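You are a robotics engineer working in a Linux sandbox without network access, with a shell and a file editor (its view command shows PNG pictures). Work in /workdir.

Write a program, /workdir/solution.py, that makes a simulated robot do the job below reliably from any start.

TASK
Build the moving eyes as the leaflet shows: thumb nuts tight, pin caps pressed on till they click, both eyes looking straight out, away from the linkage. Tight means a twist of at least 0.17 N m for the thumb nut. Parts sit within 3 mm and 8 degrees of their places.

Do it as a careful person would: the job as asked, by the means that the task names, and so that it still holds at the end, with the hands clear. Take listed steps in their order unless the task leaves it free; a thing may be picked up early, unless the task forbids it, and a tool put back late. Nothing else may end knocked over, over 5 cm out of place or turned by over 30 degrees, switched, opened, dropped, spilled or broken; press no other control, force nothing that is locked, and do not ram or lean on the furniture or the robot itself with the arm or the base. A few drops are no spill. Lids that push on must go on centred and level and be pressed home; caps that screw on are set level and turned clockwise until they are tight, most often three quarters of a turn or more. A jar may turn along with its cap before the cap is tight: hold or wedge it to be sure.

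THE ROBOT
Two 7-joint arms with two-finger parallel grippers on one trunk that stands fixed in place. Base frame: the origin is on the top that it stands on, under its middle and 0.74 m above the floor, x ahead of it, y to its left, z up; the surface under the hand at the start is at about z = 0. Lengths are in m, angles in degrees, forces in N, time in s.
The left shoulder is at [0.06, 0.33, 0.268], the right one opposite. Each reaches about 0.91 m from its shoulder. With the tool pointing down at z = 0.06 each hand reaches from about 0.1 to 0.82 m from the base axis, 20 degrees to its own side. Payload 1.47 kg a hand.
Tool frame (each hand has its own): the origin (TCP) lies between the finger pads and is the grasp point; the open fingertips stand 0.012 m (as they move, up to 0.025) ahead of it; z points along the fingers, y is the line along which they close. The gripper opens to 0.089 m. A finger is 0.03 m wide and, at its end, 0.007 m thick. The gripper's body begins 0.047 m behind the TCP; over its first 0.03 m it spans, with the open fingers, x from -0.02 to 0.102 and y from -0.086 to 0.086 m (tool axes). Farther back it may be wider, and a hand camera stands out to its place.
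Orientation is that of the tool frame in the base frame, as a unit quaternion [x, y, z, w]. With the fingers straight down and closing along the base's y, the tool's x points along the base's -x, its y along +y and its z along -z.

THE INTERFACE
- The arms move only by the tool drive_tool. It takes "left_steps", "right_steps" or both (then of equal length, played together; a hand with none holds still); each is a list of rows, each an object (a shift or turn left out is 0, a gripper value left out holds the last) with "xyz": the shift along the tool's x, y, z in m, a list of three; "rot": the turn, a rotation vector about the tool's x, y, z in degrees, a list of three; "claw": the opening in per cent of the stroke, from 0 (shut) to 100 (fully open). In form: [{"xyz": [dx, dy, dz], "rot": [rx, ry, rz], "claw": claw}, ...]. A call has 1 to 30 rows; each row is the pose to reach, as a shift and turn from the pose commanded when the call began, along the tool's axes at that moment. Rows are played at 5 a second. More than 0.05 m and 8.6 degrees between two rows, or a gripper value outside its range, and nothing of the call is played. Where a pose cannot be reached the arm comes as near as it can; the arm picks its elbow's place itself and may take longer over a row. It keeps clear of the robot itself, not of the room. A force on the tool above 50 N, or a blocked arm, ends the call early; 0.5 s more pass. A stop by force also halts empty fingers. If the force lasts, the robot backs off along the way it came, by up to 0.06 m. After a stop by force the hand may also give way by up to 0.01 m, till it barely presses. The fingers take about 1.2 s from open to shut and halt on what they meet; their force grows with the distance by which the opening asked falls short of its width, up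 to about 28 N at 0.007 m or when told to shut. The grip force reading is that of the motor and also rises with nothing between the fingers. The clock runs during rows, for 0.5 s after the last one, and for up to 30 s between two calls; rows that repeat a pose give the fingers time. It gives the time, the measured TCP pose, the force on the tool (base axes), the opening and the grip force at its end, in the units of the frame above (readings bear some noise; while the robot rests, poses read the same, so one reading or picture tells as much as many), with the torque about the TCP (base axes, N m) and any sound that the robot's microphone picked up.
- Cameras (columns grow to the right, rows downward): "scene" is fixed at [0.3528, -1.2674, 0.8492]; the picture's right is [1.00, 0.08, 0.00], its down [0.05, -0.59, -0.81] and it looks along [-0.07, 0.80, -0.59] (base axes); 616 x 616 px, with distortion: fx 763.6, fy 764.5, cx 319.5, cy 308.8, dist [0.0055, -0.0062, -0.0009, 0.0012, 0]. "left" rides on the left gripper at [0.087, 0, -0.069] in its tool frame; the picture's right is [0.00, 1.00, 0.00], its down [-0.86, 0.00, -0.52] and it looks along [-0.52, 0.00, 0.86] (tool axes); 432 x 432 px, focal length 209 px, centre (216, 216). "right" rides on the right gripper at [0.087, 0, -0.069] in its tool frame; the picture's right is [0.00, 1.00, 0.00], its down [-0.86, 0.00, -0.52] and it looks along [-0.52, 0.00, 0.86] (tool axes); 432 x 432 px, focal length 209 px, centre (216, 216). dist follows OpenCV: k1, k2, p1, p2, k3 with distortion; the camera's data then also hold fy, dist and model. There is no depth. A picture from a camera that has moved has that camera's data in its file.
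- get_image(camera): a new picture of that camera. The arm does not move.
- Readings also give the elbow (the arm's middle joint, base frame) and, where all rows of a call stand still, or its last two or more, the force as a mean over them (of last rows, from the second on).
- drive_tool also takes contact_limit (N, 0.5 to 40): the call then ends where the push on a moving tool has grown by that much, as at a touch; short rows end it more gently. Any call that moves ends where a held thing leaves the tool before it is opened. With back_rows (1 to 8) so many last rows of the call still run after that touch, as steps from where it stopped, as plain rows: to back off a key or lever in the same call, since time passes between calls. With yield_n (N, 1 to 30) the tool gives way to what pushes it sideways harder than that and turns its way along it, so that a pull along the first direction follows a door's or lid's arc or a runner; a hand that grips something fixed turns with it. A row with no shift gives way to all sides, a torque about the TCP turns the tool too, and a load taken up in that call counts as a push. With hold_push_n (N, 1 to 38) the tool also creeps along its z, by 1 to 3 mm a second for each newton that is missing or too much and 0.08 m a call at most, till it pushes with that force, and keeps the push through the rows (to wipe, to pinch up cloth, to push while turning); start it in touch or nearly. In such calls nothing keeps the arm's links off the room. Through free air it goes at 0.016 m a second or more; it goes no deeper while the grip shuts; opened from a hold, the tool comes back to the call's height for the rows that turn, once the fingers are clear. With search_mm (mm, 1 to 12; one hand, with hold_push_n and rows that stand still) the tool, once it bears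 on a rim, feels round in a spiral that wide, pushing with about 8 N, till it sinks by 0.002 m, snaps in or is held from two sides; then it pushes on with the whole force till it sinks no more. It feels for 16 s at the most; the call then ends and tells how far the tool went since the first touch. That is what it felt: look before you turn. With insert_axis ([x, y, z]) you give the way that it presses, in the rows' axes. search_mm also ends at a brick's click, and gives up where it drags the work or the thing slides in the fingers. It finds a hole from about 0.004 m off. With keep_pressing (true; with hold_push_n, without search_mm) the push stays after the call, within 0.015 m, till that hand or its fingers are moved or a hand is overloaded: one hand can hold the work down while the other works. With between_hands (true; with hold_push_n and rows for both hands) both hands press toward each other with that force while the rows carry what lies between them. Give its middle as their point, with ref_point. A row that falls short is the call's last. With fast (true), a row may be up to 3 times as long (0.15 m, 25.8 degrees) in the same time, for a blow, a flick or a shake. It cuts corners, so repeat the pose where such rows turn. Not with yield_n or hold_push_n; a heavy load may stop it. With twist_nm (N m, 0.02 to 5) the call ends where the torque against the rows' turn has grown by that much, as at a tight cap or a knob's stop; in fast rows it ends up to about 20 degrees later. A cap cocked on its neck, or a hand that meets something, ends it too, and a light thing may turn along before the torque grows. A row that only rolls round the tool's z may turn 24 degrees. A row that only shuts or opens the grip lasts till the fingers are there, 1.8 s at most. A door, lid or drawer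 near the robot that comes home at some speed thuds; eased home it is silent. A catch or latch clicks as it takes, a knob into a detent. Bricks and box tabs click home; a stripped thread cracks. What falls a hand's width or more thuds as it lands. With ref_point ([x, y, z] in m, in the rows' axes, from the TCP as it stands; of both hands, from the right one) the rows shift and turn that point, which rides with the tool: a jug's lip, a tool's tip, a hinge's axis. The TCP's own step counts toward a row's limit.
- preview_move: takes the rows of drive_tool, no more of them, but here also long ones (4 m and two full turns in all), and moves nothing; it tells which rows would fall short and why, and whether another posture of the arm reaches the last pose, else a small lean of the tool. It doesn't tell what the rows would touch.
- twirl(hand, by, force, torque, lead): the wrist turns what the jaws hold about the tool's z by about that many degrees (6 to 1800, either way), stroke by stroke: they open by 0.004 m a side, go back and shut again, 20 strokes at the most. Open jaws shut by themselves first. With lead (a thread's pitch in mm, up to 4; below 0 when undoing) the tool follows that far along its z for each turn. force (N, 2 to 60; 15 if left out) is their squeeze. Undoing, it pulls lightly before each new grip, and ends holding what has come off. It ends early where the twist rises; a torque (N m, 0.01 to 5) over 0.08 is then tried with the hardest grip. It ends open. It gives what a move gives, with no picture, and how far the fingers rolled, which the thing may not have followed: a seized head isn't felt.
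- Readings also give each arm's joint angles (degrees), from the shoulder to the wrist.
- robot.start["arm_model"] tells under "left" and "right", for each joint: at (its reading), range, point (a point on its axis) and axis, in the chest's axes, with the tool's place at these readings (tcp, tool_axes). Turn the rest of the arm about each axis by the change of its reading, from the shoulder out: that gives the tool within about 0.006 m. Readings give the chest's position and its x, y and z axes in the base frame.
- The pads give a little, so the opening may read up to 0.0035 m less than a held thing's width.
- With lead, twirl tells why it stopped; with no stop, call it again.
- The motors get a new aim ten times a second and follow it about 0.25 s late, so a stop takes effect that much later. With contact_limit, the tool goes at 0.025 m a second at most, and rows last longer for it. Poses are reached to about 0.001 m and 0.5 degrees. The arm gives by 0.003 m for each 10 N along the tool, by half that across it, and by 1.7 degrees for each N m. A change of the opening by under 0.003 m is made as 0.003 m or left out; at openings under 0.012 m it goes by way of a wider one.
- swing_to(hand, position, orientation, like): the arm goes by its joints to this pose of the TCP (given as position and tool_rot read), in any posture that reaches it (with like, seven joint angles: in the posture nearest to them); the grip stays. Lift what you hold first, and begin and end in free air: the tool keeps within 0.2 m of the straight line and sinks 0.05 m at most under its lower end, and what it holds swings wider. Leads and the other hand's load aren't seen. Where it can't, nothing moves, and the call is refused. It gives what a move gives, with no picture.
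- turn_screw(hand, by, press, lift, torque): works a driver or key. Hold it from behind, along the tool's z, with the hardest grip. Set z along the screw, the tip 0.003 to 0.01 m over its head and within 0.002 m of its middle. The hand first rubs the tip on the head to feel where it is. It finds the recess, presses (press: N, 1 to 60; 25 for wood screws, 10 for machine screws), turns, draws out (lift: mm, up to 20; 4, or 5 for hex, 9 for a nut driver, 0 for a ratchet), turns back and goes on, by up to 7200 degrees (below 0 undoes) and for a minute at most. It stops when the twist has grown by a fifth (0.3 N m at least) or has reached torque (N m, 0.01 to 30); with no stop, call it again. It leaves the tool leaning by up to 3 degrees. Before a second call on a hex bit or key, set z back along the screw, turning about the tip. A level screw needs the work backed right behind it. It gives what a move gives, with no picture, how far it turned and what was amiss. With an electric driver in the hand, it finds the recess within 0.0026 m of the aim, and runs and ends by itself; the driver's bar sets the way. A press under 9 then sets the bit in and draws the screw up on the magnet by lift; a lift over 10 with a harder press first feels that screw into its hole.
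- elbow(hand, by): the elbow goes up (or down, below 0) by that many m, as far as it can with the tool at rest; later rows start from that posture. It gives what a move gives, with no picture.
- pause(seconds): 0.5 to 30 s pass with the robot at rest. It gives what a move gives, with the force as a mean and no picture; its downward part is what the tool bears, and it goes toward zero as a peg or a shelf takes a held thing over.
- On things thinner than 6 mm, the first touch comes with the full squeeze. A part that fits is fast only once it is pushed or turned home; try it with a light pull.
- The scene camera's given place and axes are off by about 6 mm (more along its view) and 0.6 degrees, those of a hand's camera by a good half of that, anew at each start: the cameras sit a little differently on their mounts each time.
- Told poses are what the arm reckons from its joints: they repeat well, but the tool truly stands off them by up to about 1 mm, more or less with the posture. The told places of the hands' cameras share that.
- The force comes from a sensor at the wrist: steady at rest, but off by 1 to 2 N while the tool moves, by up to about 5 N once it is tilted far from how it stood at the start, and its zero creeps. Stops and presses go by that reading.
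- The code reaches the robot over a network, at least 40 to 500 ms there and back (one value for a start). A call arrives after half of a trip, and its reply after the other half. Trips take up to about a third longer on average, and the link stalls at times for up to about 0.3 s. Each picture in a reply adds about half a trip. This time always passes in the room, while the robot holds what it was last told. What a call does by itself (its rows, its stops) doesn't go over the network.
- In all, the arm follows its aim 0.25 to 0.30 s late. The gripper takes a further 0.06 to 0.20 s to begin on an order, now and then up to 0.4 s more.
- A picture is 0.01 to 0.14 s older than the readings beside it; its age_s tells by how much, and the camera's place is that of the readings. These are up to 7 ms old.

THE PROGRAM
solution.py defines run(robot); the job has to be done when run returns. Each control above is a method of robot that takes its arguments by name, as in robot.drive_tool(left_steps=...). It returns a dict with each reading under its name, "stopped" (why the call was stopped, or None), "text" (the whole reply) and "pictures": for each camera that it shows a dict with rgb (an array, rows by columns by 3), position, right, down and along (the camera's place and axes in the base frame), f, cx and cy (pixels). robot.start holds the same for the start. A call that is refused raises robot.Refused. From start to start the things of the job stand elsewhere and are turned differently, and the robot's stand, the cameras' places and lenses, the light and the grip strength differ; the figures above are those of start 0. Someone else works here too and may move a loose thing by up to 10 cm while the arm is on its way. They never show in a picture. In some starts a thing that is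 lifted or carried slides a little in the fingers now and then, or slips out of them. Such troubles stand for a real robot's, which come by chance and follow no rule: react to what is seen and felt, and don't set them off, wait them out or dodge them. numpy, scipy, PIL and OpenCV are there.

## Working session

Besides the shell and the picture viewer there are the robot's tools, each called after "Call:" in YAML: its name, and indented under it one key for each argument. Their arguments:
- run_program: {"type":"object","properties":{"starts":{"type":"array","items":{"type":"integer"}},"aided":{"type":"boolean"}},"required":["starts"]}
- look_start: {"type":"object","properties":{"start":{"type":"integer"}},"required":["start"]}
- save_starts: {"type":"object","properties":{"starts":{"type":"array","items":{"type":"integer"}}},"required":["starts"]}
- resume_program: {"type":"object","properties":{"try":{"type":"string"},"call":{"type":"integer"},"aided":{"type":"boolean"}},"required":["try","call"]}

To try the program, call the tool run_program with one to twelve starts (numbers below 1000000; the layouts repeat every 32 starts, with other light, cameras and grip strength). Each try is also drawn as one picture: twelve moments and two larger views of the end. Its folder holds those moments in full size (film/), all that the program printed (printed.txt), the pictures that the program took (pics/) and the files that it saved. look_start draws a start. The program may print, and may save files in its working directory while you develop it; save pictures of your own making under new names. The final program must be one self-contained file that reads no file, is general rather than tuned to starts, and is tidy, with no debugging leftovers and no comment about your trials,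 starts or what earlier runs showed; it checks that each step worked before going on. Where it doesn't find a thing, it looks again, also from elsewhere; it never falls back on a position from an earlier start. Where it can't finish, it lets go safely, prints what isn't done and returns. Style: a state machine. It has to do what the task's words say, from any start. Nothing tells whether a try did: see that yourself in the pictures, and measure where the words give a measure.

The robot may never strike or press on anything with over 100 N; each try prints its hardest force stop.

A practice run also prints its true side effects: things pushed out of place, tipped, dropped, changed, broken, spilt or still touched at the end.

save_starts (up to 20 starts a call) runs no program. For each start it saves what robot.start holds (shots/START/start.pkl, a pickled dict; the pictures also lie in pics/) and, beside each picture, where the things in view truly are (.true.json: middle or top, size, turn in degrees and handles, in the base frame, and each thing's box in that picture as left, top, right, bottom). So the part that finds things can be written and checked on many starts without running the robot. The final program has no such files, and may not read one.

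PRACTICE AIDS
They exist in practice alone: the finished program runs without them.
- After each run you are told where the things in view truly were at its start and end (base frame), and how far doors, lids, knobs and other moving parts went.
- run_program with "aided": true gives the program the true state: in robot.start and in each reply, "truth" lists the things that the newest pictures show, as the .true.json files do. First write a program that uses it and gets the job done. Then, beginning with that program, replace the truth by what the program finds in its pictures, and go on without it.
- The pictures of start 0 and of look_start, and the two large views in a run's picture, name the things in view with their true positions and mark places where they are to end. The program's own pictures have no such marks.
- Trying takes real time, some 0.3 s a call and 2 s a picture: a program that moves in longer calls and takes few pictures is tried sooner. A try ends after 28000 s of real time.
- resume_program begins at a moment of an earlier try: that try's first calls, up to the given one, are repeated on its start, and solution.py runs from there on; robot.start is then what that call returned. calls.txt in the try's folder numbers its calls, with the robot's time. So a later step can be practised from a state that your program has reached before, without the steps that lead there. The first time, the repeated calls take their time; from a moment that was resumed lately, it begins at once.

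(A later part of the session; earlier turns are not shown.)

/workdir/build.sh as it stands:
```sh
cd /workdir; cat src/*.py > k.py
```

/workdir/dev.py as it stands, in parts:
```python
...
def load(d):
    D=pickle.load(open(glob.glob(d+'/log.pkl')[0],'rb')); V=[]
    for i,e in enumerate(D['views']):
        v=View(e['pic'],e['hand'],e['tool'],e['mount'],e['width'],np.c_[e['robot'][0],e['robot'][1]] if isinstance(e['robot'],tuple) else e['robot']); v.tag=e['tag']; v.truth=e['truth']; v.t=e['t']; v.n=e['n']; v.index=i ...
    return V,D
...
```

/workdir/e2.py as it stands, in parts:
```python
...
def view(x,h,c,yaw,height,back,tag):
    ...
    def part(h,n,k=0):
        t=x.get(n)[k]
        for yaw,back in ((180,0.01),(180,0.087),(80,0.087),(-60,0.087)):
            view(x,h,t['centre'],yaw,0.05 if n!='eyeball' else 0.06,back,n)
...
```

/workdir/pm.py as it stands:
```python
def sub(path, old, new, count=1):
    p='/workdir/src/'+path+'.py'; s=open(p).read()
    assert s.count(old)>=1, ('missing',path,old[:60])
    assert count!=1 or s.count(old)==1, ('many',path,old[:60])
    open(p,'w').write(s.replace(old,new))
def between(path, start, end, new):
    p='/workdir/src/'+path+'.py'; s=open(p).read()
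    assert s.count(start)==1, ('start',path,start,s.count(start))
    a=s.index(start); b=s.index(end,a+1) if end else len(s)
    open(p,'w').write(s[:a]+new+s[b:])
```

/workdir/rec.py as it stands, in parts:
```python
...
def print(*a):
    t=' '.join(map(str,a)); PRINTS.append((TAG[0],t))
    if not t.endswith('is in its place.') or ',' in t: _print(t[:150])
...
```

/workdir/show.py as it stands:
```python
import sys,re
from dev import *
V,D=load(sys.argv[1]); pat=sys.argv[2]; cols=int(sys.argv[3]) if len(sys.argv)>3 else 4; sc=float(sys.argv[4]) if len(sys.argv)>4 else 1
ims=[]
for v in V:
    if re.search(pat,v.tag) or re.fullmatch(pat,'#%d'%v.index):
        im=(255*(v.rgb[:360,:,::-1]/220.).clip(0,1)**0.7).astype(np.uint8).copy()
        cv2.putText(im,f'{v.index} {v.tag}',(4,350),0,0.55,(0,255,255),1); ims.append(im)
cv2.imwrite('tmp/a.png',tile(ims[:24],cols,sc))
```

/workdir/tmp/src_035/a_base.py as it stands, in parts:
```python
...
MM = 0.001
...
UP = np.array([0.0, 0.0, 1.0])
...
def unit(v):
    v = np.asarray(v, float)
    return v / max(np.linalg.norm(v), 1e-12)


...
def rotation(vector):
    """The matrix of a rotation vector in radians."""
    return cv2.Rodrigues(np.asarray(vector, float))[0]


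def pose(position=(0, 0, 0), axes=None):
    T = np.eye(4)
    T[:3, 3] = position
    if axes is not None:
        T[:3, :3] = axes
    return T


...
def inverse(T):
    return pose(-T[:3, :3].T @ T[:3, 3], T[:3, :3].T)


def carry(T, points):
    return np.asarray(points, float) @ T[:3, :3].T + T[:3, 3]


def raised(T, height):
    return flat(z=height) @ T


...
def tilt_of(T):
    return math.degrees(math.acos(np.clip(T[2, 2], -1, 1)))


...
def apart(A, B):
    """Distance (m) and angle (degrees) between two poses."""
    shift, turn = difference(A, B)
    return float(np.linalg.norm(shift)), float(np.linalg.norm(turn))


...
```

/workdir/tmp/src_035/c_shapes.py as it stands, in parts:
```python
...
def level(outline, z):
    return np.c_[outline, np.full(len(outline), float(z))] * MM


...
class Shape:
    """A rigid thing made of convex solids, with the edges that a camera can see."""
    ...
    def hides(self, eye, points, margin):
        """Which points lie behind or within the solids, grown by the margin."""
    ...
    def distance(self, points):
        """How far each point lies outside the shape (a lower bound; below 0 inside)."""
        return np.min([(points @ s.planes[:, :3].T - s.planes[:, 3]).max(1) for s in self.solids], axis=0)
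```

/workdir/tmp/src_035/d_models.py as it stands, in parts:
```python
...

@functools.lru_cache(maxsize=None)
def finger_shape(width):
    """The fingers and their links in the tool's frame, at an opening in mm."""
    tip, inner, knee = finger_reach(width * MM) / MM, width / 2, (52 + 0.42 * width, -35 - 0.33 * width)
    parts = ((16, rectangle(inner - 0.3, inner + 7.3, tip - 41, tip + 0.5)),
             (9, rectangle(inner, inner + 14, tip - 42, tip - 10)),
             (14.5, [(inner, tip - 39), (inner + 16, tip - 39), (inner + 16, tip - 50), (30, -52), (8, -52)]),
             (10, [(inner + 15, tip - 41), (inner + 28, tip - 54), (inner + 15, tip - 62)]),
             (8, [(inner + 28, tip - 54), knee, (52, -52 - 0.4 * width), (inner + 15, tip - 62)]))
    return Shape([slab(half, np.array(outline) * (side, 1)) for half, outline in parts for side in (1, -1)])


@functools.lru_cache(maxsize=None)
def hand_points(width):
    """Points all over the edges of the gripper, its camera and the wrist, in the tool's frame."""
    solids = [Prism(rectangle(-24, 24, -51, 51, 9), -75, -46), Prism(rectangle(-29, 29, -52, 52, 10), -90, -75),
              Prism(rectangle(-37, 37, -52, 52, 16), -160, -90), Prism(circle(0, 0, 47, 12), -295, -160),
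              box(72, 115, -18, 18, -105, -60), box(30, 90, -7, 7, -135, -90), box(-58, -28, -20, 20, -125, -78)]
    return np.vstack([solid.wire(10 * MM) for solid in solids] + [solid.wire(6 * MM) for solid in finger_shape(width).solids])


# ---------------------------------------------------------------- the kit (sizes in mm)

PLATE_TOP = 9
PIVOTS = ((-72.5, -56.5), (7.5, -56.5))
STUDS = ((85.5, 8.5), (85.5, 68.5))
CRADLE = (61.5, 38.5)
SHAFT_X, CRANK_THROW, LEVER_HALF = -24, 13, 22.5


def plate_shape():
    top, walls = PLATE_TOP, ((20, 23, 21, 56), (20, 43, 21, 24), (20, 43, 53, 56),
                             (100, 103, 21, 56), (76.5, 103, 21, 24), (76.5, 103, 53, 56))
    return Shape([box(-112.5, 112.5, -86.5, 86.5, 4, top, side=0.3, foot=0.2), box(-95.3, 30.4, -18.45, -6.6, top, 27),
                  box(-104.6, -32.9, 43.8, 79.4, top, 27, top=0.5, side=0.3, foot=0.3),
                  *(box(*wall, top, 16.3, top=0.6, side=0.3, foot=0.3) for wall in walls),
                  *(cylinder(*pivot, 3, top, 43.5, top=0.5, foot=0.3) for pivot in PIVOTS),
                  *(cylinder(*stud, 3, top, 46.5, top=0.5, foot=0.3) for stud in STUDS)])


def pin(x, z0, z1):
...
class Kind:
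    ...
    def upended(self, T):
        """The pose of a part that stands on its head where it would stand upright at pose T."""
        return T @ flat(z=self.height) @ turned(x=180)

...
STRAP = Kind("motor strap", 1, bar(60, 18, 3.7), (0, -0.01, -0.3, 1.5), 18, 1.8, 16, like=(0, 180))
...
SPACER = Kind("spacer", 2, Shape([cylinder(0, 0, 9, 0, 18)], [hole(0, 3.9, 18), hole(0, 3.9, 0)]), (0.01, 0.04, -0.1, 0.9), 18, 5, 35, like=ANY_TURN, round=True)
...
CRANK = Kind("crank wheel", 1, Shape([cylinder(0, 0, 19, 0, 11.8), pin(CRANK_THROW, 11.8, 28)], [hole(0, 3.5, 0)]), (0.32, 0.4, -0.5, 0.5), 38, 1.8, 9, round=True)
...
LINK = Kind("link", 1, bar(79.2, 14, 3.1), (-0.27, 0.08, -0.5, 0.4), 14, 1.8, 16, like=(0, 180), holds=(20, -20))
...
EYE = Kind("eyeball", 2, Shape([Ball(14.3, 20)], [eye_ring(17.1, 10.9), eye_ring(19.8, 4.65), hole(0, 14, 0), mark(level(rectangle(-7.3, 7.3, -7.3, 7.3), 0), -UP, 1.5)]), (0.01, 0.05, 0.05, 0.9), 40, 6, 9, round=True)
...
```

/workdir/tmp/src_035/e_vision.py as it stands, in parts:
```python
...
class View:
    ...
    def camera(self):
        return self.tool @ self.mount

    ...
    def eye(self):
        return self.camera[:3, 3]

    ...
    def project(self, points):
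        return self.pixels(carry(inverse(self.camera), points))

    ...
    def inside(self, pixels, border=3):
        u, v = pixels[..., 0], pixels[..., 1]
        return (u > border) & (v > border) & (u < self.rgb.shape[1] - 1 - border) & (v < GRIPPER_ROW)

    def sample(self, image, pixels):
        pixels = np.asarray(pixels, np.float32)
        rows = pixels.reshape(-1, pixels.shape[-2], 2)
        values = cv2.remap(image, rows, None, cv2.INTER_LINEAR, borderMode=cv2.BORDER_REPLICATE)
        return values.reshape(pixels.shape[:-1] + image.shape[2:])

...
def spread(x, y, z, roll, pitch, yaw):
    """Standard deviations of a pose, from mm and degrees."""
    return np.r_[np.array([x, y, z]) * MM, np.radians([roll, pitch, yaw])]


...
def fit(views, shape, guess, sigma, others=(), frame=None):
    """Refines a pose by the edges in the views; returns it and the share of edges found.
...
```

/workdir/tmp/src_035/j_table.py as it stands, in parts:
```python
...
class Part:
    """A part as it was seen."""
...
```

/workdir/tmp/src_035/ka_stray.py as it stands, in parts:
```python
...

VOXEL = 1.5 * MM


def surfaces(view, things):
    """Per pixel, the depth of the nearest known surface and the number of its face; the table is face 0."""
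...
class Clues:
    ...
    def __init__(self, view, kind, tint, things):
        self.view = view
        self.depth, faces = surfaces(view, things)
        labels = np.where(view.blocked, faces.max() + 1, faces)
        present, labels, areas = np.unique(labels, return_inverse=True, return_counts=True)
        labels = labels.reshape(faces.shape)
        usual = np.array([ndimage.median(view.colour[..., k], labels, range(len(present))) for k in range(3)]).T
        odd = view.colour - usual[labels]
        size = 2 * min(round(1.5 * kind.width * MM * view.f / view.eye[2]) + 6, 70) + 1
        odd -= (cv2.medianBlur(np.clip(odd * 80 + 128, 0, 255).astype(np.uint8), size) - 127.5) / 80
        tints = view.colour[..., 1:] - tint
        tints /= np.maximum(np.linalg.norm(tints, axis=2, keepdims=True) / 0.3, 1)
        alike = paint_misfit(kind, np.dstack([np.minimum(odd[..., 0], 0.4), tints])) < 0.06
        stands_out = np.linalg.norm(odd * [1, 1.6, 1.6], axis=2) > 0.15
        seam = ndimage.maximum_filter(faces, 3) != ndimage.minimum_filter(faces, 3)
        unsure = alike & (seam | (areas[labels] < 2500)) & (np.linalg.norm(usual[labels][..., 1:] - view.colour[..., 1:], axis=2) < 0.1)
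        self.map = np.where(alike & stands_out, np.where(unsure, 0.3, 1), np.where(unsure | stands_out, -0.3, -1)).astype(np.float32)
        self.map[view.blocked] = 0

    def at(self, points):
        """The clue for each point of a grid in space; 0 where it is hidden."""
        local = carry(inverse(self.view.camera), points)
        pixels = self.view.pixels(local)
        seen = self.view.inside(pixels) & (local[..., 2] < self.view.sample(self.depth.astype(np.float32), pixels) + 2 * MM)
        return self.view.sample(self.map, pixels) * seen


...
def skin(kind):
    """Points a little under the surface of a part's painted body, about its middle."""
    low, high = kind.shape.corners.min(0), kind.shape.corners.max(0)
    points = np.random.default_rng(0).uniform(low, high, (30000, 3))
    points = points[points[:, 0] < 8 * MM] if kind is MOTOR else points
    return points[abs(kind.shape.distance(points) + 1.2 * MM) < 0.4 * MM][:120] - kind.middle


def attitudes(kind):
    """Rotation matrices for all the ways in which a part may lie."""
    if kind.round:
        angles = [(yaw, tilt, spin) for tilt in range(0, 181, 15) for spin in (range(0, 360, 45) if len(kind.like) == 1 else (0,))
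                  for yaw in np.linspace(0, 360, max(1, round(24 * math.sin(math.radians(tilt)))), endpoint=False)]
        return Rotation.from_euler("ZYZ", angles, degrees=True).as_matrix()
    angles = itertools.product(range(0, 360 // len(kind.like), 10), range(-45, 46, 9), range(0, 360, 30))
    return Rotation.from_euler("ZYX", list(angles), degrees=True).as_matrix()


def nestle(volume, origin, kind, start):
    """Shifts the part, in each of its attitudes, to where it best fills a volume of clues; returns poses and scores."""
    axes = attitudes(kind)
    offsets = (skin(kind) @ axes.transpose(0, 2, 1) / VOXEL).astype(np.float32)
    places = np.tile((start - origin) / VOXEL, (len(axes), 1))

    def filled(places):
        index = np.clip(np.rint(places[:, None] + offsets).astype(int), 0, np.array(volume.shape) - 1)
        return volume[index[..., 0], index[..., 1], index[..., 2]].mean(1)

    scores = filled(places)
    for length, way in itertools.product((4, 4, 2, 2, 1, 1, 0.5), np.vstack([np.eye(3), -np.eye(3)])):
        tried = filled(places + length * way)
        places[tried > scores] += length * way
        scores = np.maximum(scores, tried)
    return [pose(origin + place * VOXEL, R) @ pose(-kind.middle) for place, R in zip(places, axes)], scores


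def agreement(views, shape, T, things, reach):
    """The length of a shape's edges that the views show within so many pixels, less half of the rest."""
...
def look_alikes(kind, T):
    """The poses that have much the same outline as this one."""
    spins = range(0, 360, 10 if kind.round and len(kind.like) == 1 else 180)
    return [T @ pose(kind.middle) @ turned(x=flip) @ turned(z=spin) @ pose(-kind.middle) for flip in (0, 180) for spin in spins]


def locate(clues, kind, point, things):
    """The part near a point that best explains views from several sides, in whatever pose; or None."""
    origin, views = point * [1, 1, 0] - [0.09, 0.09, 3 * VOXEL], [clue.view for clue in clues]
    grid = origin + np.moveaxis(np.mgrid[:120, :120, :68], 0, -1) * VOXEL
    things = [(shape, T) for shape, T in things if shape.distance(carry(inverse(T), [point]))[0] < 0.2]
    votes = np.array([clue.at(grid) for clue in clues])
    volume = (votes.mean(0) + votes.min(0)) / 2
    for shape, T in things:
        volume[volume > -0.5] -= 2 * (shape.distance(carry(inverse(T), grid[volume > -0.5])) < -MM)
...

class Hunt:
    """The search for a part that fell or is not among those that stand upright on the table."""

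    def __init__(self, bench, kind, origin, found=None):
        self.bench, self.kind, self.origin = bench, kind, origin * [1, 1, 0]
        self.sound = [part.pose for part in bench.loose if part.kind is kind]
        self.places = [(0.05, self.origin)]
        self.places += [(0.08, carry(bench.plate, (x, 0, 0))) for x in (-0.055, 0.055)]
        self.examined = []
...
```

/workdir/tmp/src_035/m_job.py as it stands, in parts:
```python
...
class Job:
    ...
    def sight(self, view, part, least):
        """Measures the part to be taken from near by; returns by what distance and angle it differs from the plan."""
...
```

View /workdir/tmp/a.png

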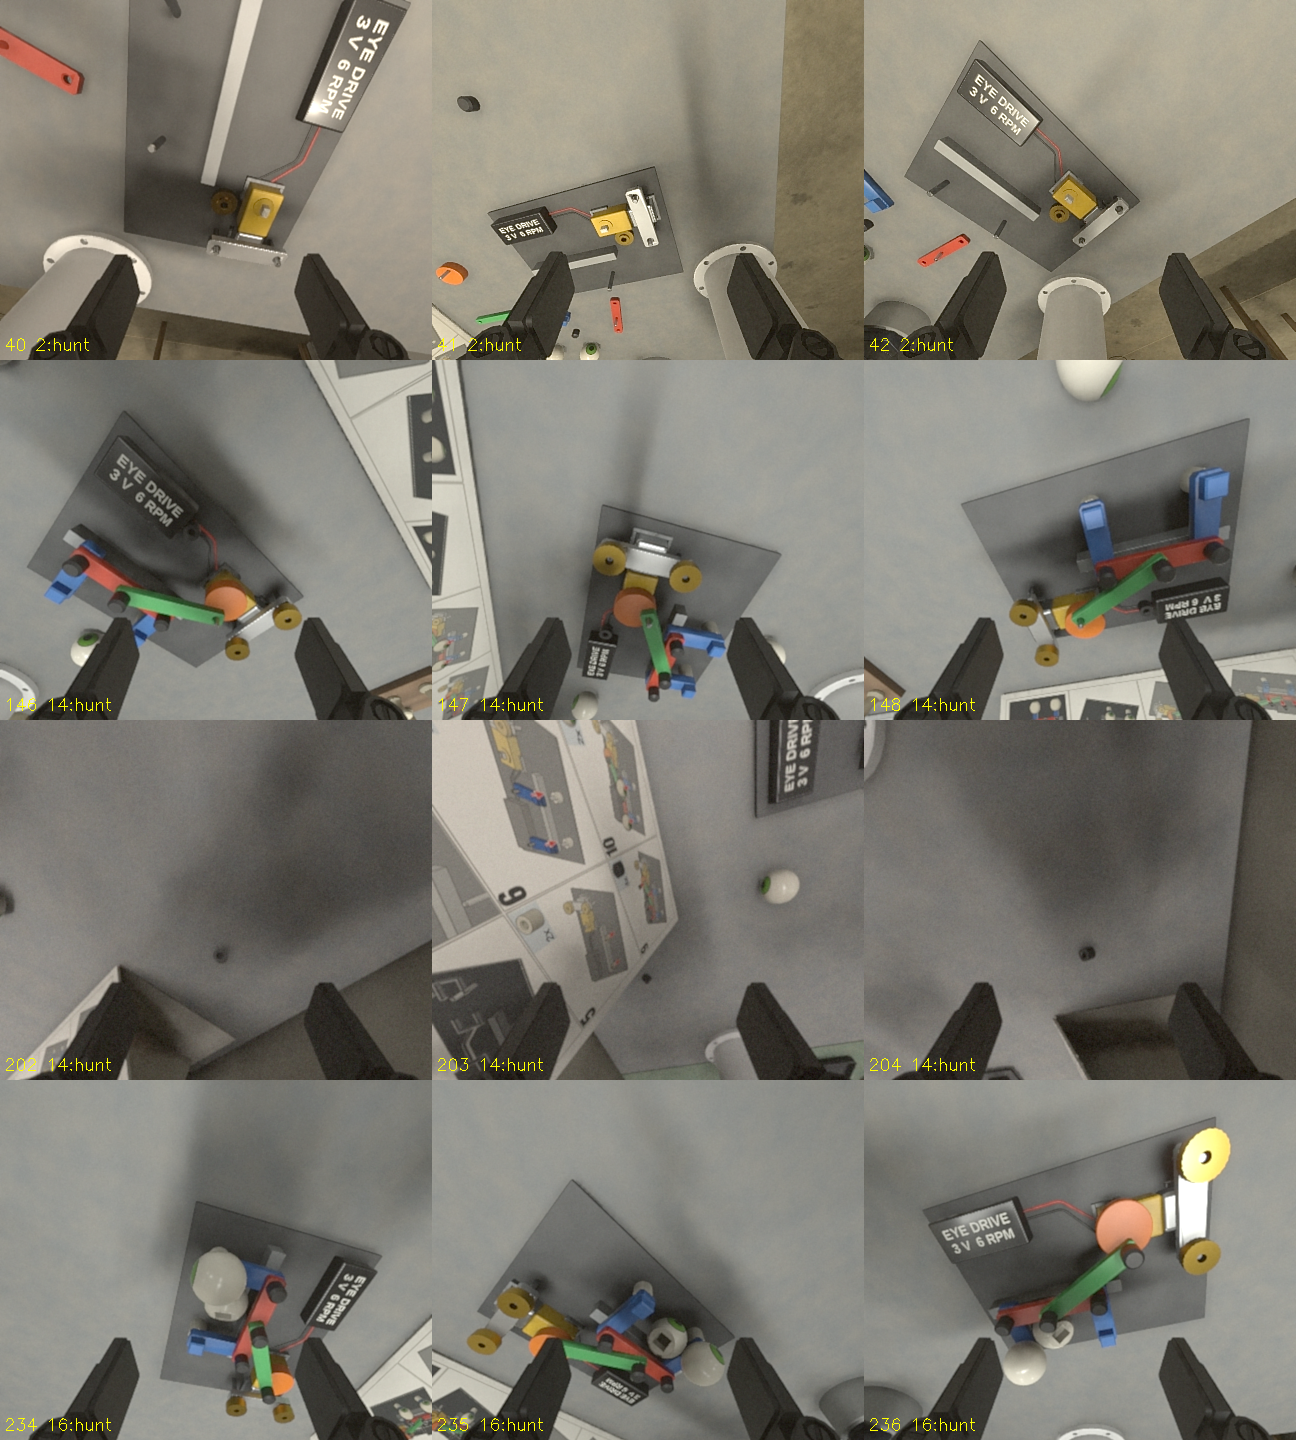

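```bash
cd /workdir && python3 - <<'EOF'
from pm import *
sub('ka_stray','''        self.depth, faces = surfaces(view, things)
''','''        depth, faces = surfaces(view, things)
        self.depth = np.where(view.blocked, 0, depth).astype(np.float32)
''')
sub('ka_stray','''        self.map[view.blocked] = 0
''','')
between('ka_stray','    def at(self, points):','@functools.lru_cache(maxsize=None)\ndef skin','''    def sight(self, points):
        """The pixels of a grid of points in space, and which of them nothing known hides."""
        local = carry(inverse(self.view.camera), points)
        pixels = self.view.pixels(local)
        return pixels, self.view.inside(pixels) & (local[..., 2] < self.view.sample(self.depth, pixels) + 2 * MM)

    def at(self, points):
        """The clue for each point of a grid; 0 where it is hidden."""
        pixels, seen = self.sight(points)
        return self.view.sample(self.map, pixels) * seen

    def along(self, points, steps):
        """How clearly an edge runs along a small step from each point of a grid; 0 where it is hidden."""
        pixels, seen = self.sight(points)
        dx, dy = np.moveaxis(self.view.project(points + steps) - pixels, -1, 0)
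        grain = self.view.sample(self.view.grain, pixels)
        return seen * ((grain[..., 0] * (dy * dy - dx * dx) - grain[..., 1] * 2 * dx * dy) / (dx * dx + dy * dy + 1e-9) - 0.15)


''')
between('ka_stray','def attitudes(kind):','def nestle','''def attitudes(kind):
    """Rotation matrices for all the ways in which a part may lie."""
    if kind.round:
        step, spins = (10, 10) if kind is EYE else (15, 45 if kind is CRANK else 360)
        angles = [(yaw, tilt, spin) for tilt in range(0, 181, step) for spin in range(0, 360, spins)
                  for yaw in np.linspace(0, 360, max(1, round(360 / step * math.sin(math.radians(tilt)))), endpoint=False)]
        return Rotation.from_euler("ZYZ", angles, degrees=True).as_matrix()
    angles = itertools.product(range(0, 360 // len(kind.like), 10), range(-45, 46, 9), range(0, 360, 30))
    return Rotation.from_euler("ZYX", list(angles), degrees=True).as_matrix()


''')
between('ka_stray','def locate(clues','class Hunt','''@functools.lru_cache(maxsize=None)
def footings(kind):
    """The outward normals of the faces on which a part can rest."""
    planes = ConvexHull(kind.shape.corners).equations
    feet = kind.middle - planes[:, :3] * (planes @ [*kind.middle, 1])[:, None]
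    stable = (feet @ planes[:, :3].T + planes[:, 3]).max(1) < 0.02 * MM
    return -UP[None] if kind is EYE else np.unique(planes[stable, :3].round(3), axis=0)


def rests(kind, T, height):
    """The poses near a given one in which a part rests on a level."""
    faces = sorted(footings(kind) @ T[:3, :3].T, key=lambda normal: -normal[2])
    faces = {round(float(normal @ T[:3, 2]), 1) if kind.round else k: normal for k, normal in enumerate(faces) if normal[2] < -0.55}
    middle = carry(T, kind.middle)
    poses = [pose(middle, rotation(unit(np.cross(UP, normal)) * math.acos(min(-normal[2], 1))) @ T[:3, :3]) @ pose(-kind.middle)
             for normal in faces.values()]
    return [raised(U, height - carry(U, kind.shape.corners)[:, 2].min()) for U in poses]


def room_at(points, things):
    """How far points lie from the table and some (shape, pose)s."""
    return np.min([points[:, 2], *(shape.distance(carry(inverse(T), points)) for shape, T in things)], axis=0)


def by_paint(volume, grid, kind):
    """Yields likely poses for each place at which the volume of clues is dense."""
    dense = ndimage.gaussian_filter(np.maximum(volume, -0.3), 0.25 * kind.width * MM / VOXEL)
    while dense.max() > 0.05:
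        near = np.linalg.norm(grid - grid[np.unravel_index(dense.argmax(), dense.shape)], axis=-1) < 1.6 * kind.radius
        if not (volume[near] > 0.2).any():
            return
        dense[near] = -1
        poses, scores = nestle(volume, grid[0, 0, 0], kind, grid[near & (volume > 0.2)].mean(0))
        yield [poses[k] for k in np.argsort(-scores)[:150] if scores[k] > scores.max() - 0.2]


def by_outline(clues, grid, things):
    """Yields likely poses of an eyeball, which is as pale as the table, for each place with its round outline."""
    ball, marks, axes = EYE.shape.solids[0], EYE.shape.edges, attitudes(EYE)
    angles = np.arange(24)[:, None, None] * np.pi / 12
    centres = np.moveaxis(grid, 2, 0).reshape(grid.shape[2], -1, 3)[12:52]
    scores = np.zeros(centres.shape[:2])
    for clue, (layer, score) in itertools.product(clues, zip(centres, scores)):
        across = np.cross(layer - clue.view.eye, clue.view.camera[:3, 0])
        u, v = (w / np.linalg.norm(w, axis=1)[:, None] for w in (across, np.cross(layer - clue.view.eye, across)))
        score += clue.along(layer + ball.radius * (np.cos(angles) * u + np.sin(angles) * v), MM * (np.cos(angles) * v - np.sin(angles) * u)).mean(0)
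    centres = centres.reshape(-1, 3)[np.argsort(-scores.ravel())[:3000]]
    centres = centres[room_at(centres, things) > 0.012]
    while len(centres):
        sphere = Shape(EYE.shape.solids)
        T, _ = fit([clue.view for clue in clues], sphere, pose(centres[0] - ball.centre), spread(2, 2, 2, 0.01, 0.01, 0.01), things)
        centre = carry(T, ball.centre)
        points, steps, normals = (part @ axes.transpose(0, 2, 1) for part in (marks[:, :3] - ball.centre, marks[:, 3:6], marks[:, 6:9]))
        fits = sum((np.clip(normals @ unit(clue.view.eye - centre), 0, 0.5) * clue.along(centre + points, steps)).sum(1) for clue in clues)
        yield [pose(centre, axes[k]) @ pose(-ball.centre) for k in np.argsort(-fits)[:60]]
        centres = centres[np.linalg.norm(centres - centres[0], axis=1) > 0.012]


def locate(clues, kind, point, things):
    """The part near a point that best explains views from several sides, in whatever pose; or None."""
    origin, views = point * [1, 1, 0] - [0.09, 0.09, 3 * VOXEL], [clue.view for clue in clues]
    grid = origin + np.moveaxis(np.mgrid[:120, :120, :68], 0, -1) * VOXEL
    things = [(shape, T) for shape, T in things if shape.distance(carry(inverse(T), [point]))[0] < 0.2]
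    votes = np.array([clue.at(grid) for clue in clues])
    volume = (votes.mean(0) + votes.min(0)) / 2
    volume[volume > -0.5] -= 2 * (room_at(grid[volume > -0.5], things) < -MM)
    volume = ndimage.gaussian_filter(np.maximum(volume, -1), 0.7)

    def sunk(T):
        return (room_at(carry(T, skin(kind) + kind.middle), things) < -MM).mean()

    def best_fit(poses, count, sigma):
        """The worth, pose and share of edges found of the best fit from some poses."""
        poses = sorted(poses, key=lambda T: -agreement(views, kind.shape, T, things, 3))[:count]
        fits = [fit(views, kind.shape, T, sigma, things, np.eye(4)) for T in poses]
        return max([(agreement(views, kind.shape, T, things, 1.5) * (1 - sunk(T)), T, support) for T, support in fits],
                   key=lambda result: result[0], default=(-np.inf, None, 0.0))

    found, free = [], spread(3, 3, 3, 8, 8, 8)
    for poses in itertools.islice(by_outline(clues, grid, things) if kind is EYE else by_paint(volume, grid, kind), 3):
        twins = look_alikes(kind, best_fit(poses, 14, free)[1])
        worth, T, support = best_fit(twins, 4, free)
        middle = carry(T, kind.middle)
        height = PLATE_TOP * MM * (room_at(middle[None] * [1, 1, 0] + UP * 7 * MM, things)[0] < 0)
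        resting = [U for twin in twins for U in rests(kind, twin, height) if apart(U @ pose(kind.middle), pose(middle))[0] < 7 * MM]
        rest = best_fit(resting, 6, spread(3, 3, 0.5, 0.5, 0.5, 8))
        if rest[0] > worth - RESTING * abs(worth):
            _, T, support = rest
        if kind in (STRAP, SPACER, LINK) and tilt_of(T) > 90:
            T = kind.upended(T)
        filled = ndimage.map_coordinates(volume, ((carry(T, skin(kind) + kind.middle) - origin) / VOXEL).T, order=1, mode="nearest").mean()
        found.append(Part(kind, T, support * (0.9 if kind is EYE else 0.6 + 0.4 * filled) * (1 - 3 * sunk(T))))
    return max(found, key=lambda part: part.merit, default=None)


''')
sub('ka_stray','VOXEL = 1.5 * MM\n','VOXEL = 1.5 * MM\nRESTING = 0.15      # a pose in which a part rests is preferred unless it fits worse by this share\n')
EOF
sh build.sh; export OMP_NUM_THREADS=1 OPENBLAS_NUM_THREADS=1; time python3 d68.py v1
```

```text
present 85 good 75 good&sure 72 bad&sure 5 time 5.6
028_start0_138    pin cap     z61 t0    -> m0.25 d73.5 t90
028_start0_194    pin cap     z61 t0    -> m0.31 d48.6 t130
028_start20_173   eyeball     z26 t0    -> m0.45 d3.1 t57
028_start20_176   eyeball     z26 t0    -> m0.51 d3.0 t110
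031_start48_133   thumb nut   z45 t180  -> m0.48 d3.2 t1
035_start33_146   pin cap     z16 t180  -> m0.40 d1.3 t90
035_start33_149   pin cap     z16 t180  -> m0.32 d162.1 t71
035_start33_202   pin cap     z8 t134  -> m0.63 d1.3 t60
035_start36_102   spacer      z18 t0    -> m0.46 d1.9 t0
035_start36_111   spacer      z18 t0    -> m0.45 d0.8 t0
035_start36_118   spacer      z9 t0    -> m0.47 d1.7 t0
035_start36_329   eyeball     z20 t62   -> m0.67 d1.3 t80
035_start48_44    thumb nut   z16 t180  -> m0.54 d3.8 t2
absent [('8_start20_202', 'eyeba', np.float64(0.52)), ('8_start20_214', 'eyeba', np.float64(0.38)), ('8_start29_26', 'gear ', np.float64(0.55)), ('5_start33_240', 'eyeba', np.float64(0.43)), ('5_start35_190', 'eyeba', np.float64(0.36)), ('5_start35_193', 'eyeba', np.float64(0.37)), ('5_start35_241', 'eyeba', np.float64(0.45)), ('5_start35_248', 'eyeba', np.float64(0.4)), ('5_start36_225', 'eyeba', np.float64(0.41)), ('5_start36_228', 'eyeba', np.float64(0.45))] 19
real	4m53.902s
user	8m54.773s
sys	0m40.728s
```

```bash
cd /workdir && python3 - <<'EOF'
import pickle,numpy as np
R=pickle.load(open('tmp/loc_v1.pkl','rb'))
for k in sorted({r['kind'] for r in R}):
    print(k,sorted(round(float(r['merit']),2) for r in R if r['kind']==k and r['t']))
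EOF
python3 show.py runs/035_start62 '#(147|148|149)' 3 1.2
```

```text
crank wheel [0.65, 0.65, 0.69, 0.71, 0.79]
eye lever [0.69, 0.69, 0.71, 0.72, 0.73, 0.74, 0.75, 0.76, 0.77, 0.78]
eyeball [0.45, 0.51, 0.61, 0.63, 0.63, 0.67, 0.68, 0.68, 0.68, 0.69, 0.69, 0.7, 0.7, 0.71, 0.71, 0.71, 0.72, 0.72, 0.73, 0.73, 0.73, 0.75, 0.76]
gear motor [0.54, 0.56, 0.59, 0.6, 0.6, 0.61, 0.62, 0.62, 0.64, 0.65, 0.65, 0.71]
link [0.53, 0.54, 0.6, 0.69, 0.74, 0.75]
motor strap [0.51, 0.54]
pin cap [0.25, 0.31, 0.32, 0.4, 0.59, 0.63, 0.65, 0.67, 0.7, 0.79]
spacer [0.45, 0.46, 0.47, 0.51, 0.56]
thumb nut [0.48, 0.54, 0.61, 0.62, 0.71, 0.82, 0.82, 0.83, 0.87, 0.89]
tie bar [0.67, 0.81]
```

View /workdir/tmp/a.png

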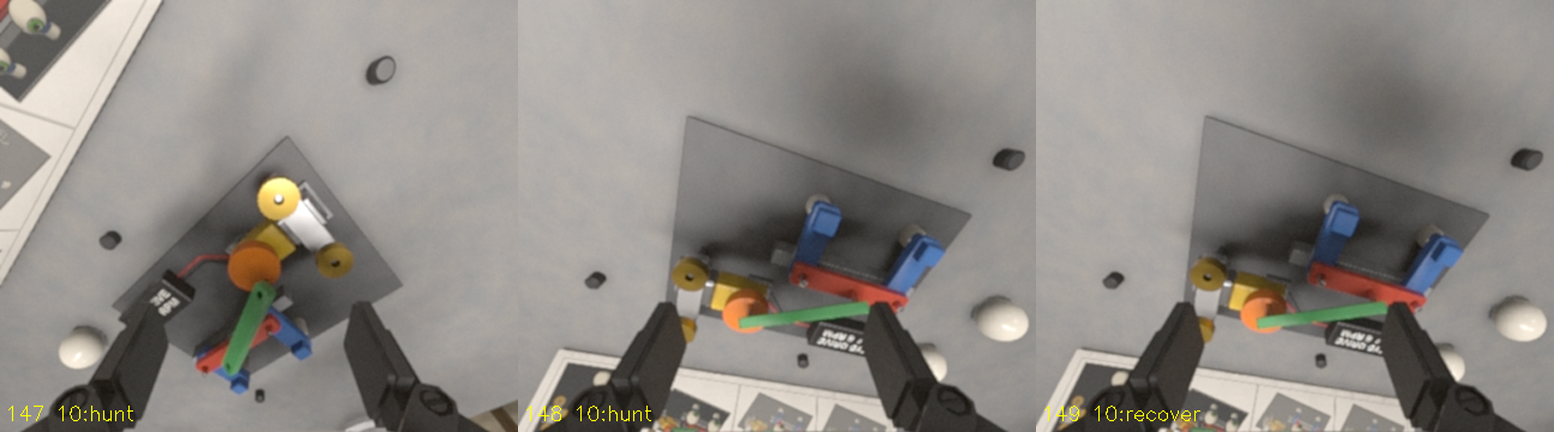

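```bash
cd /workdir && ls && wc -l src/* && cat build.sh mk.sh
```

```text
__pycache__
build.sh
d1.py
d10.py
d11.py
d12.py
d13.py
d14.py
d15.py
d16.py
d17.py
d18.py
d19.py
d2.py
d20.py
d21.py
d22.py
d23.py
d24.py
d25.py
d26.py
d27.py
d28.py
d29.py
d3.py
d30.py
d31.py
d32.py
d33.py
d34.py
d35.py
d36.py
d37.py
d38.py
d39.py
d4.py
d40.py
d41.py
d42.py
d43.py
d44.py
d45.py
d46.py
d47.py
d48.py
d49.py
d5.py
d50.py
d51.py
d52.py
d53.py
d54.py
d55.py
d56.py
d57.py
d58.py
d59.py
d6.py
d60.py
d61.py
d62.py
d63.py
d64.py
d65.py
d66.py
d67.py
d68.py
d7.py
d8.py
d9.py
dev.py
drop.py
e1.py
e10.py
e11.py
e12.py
e13.py
e2.py
e3.py
e4.py
e5.py
e6.py
e7.py
e8.py
e9.py
err.py
err_lib.py
ev.py
fake.py
ins.py
k.py
lib0.py
m1.py
m2.py
m3.py
m4.py
m5.py
mk.sh
mkexp.py
p_.py
pics
pm.py
quiet.txt
rec.py
rec_job.py
rec_plain.py
runs
shots
show.py
solution.py
src
start0
t.py
tile.py
tmp
truth.py
x1.py
xlib.py
   105 src/a_base.py
   116 src/b_arm.py
   162 src/c_shapes.py
   166 src/d_models.py
   230 src/e_vision.py
    62 src/f_room.py
   140 src/g_rig.py
   191 src/h_motion.py
    86 src/i_find.py
   150 src/j_table.py
   170 src/k_bench.py
   267 src/ka_stray.py
   294 src/l_plan.py
   119 src/la_rescue.py
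   696 src/m_job.py
  2954 total
cd /workdir; cat src/*.py > k.py
cd /workdir; cat src/*.py > k.py; cat k.py rec.py "$@" > solution.py; python3 -m py_compile solution.py
```

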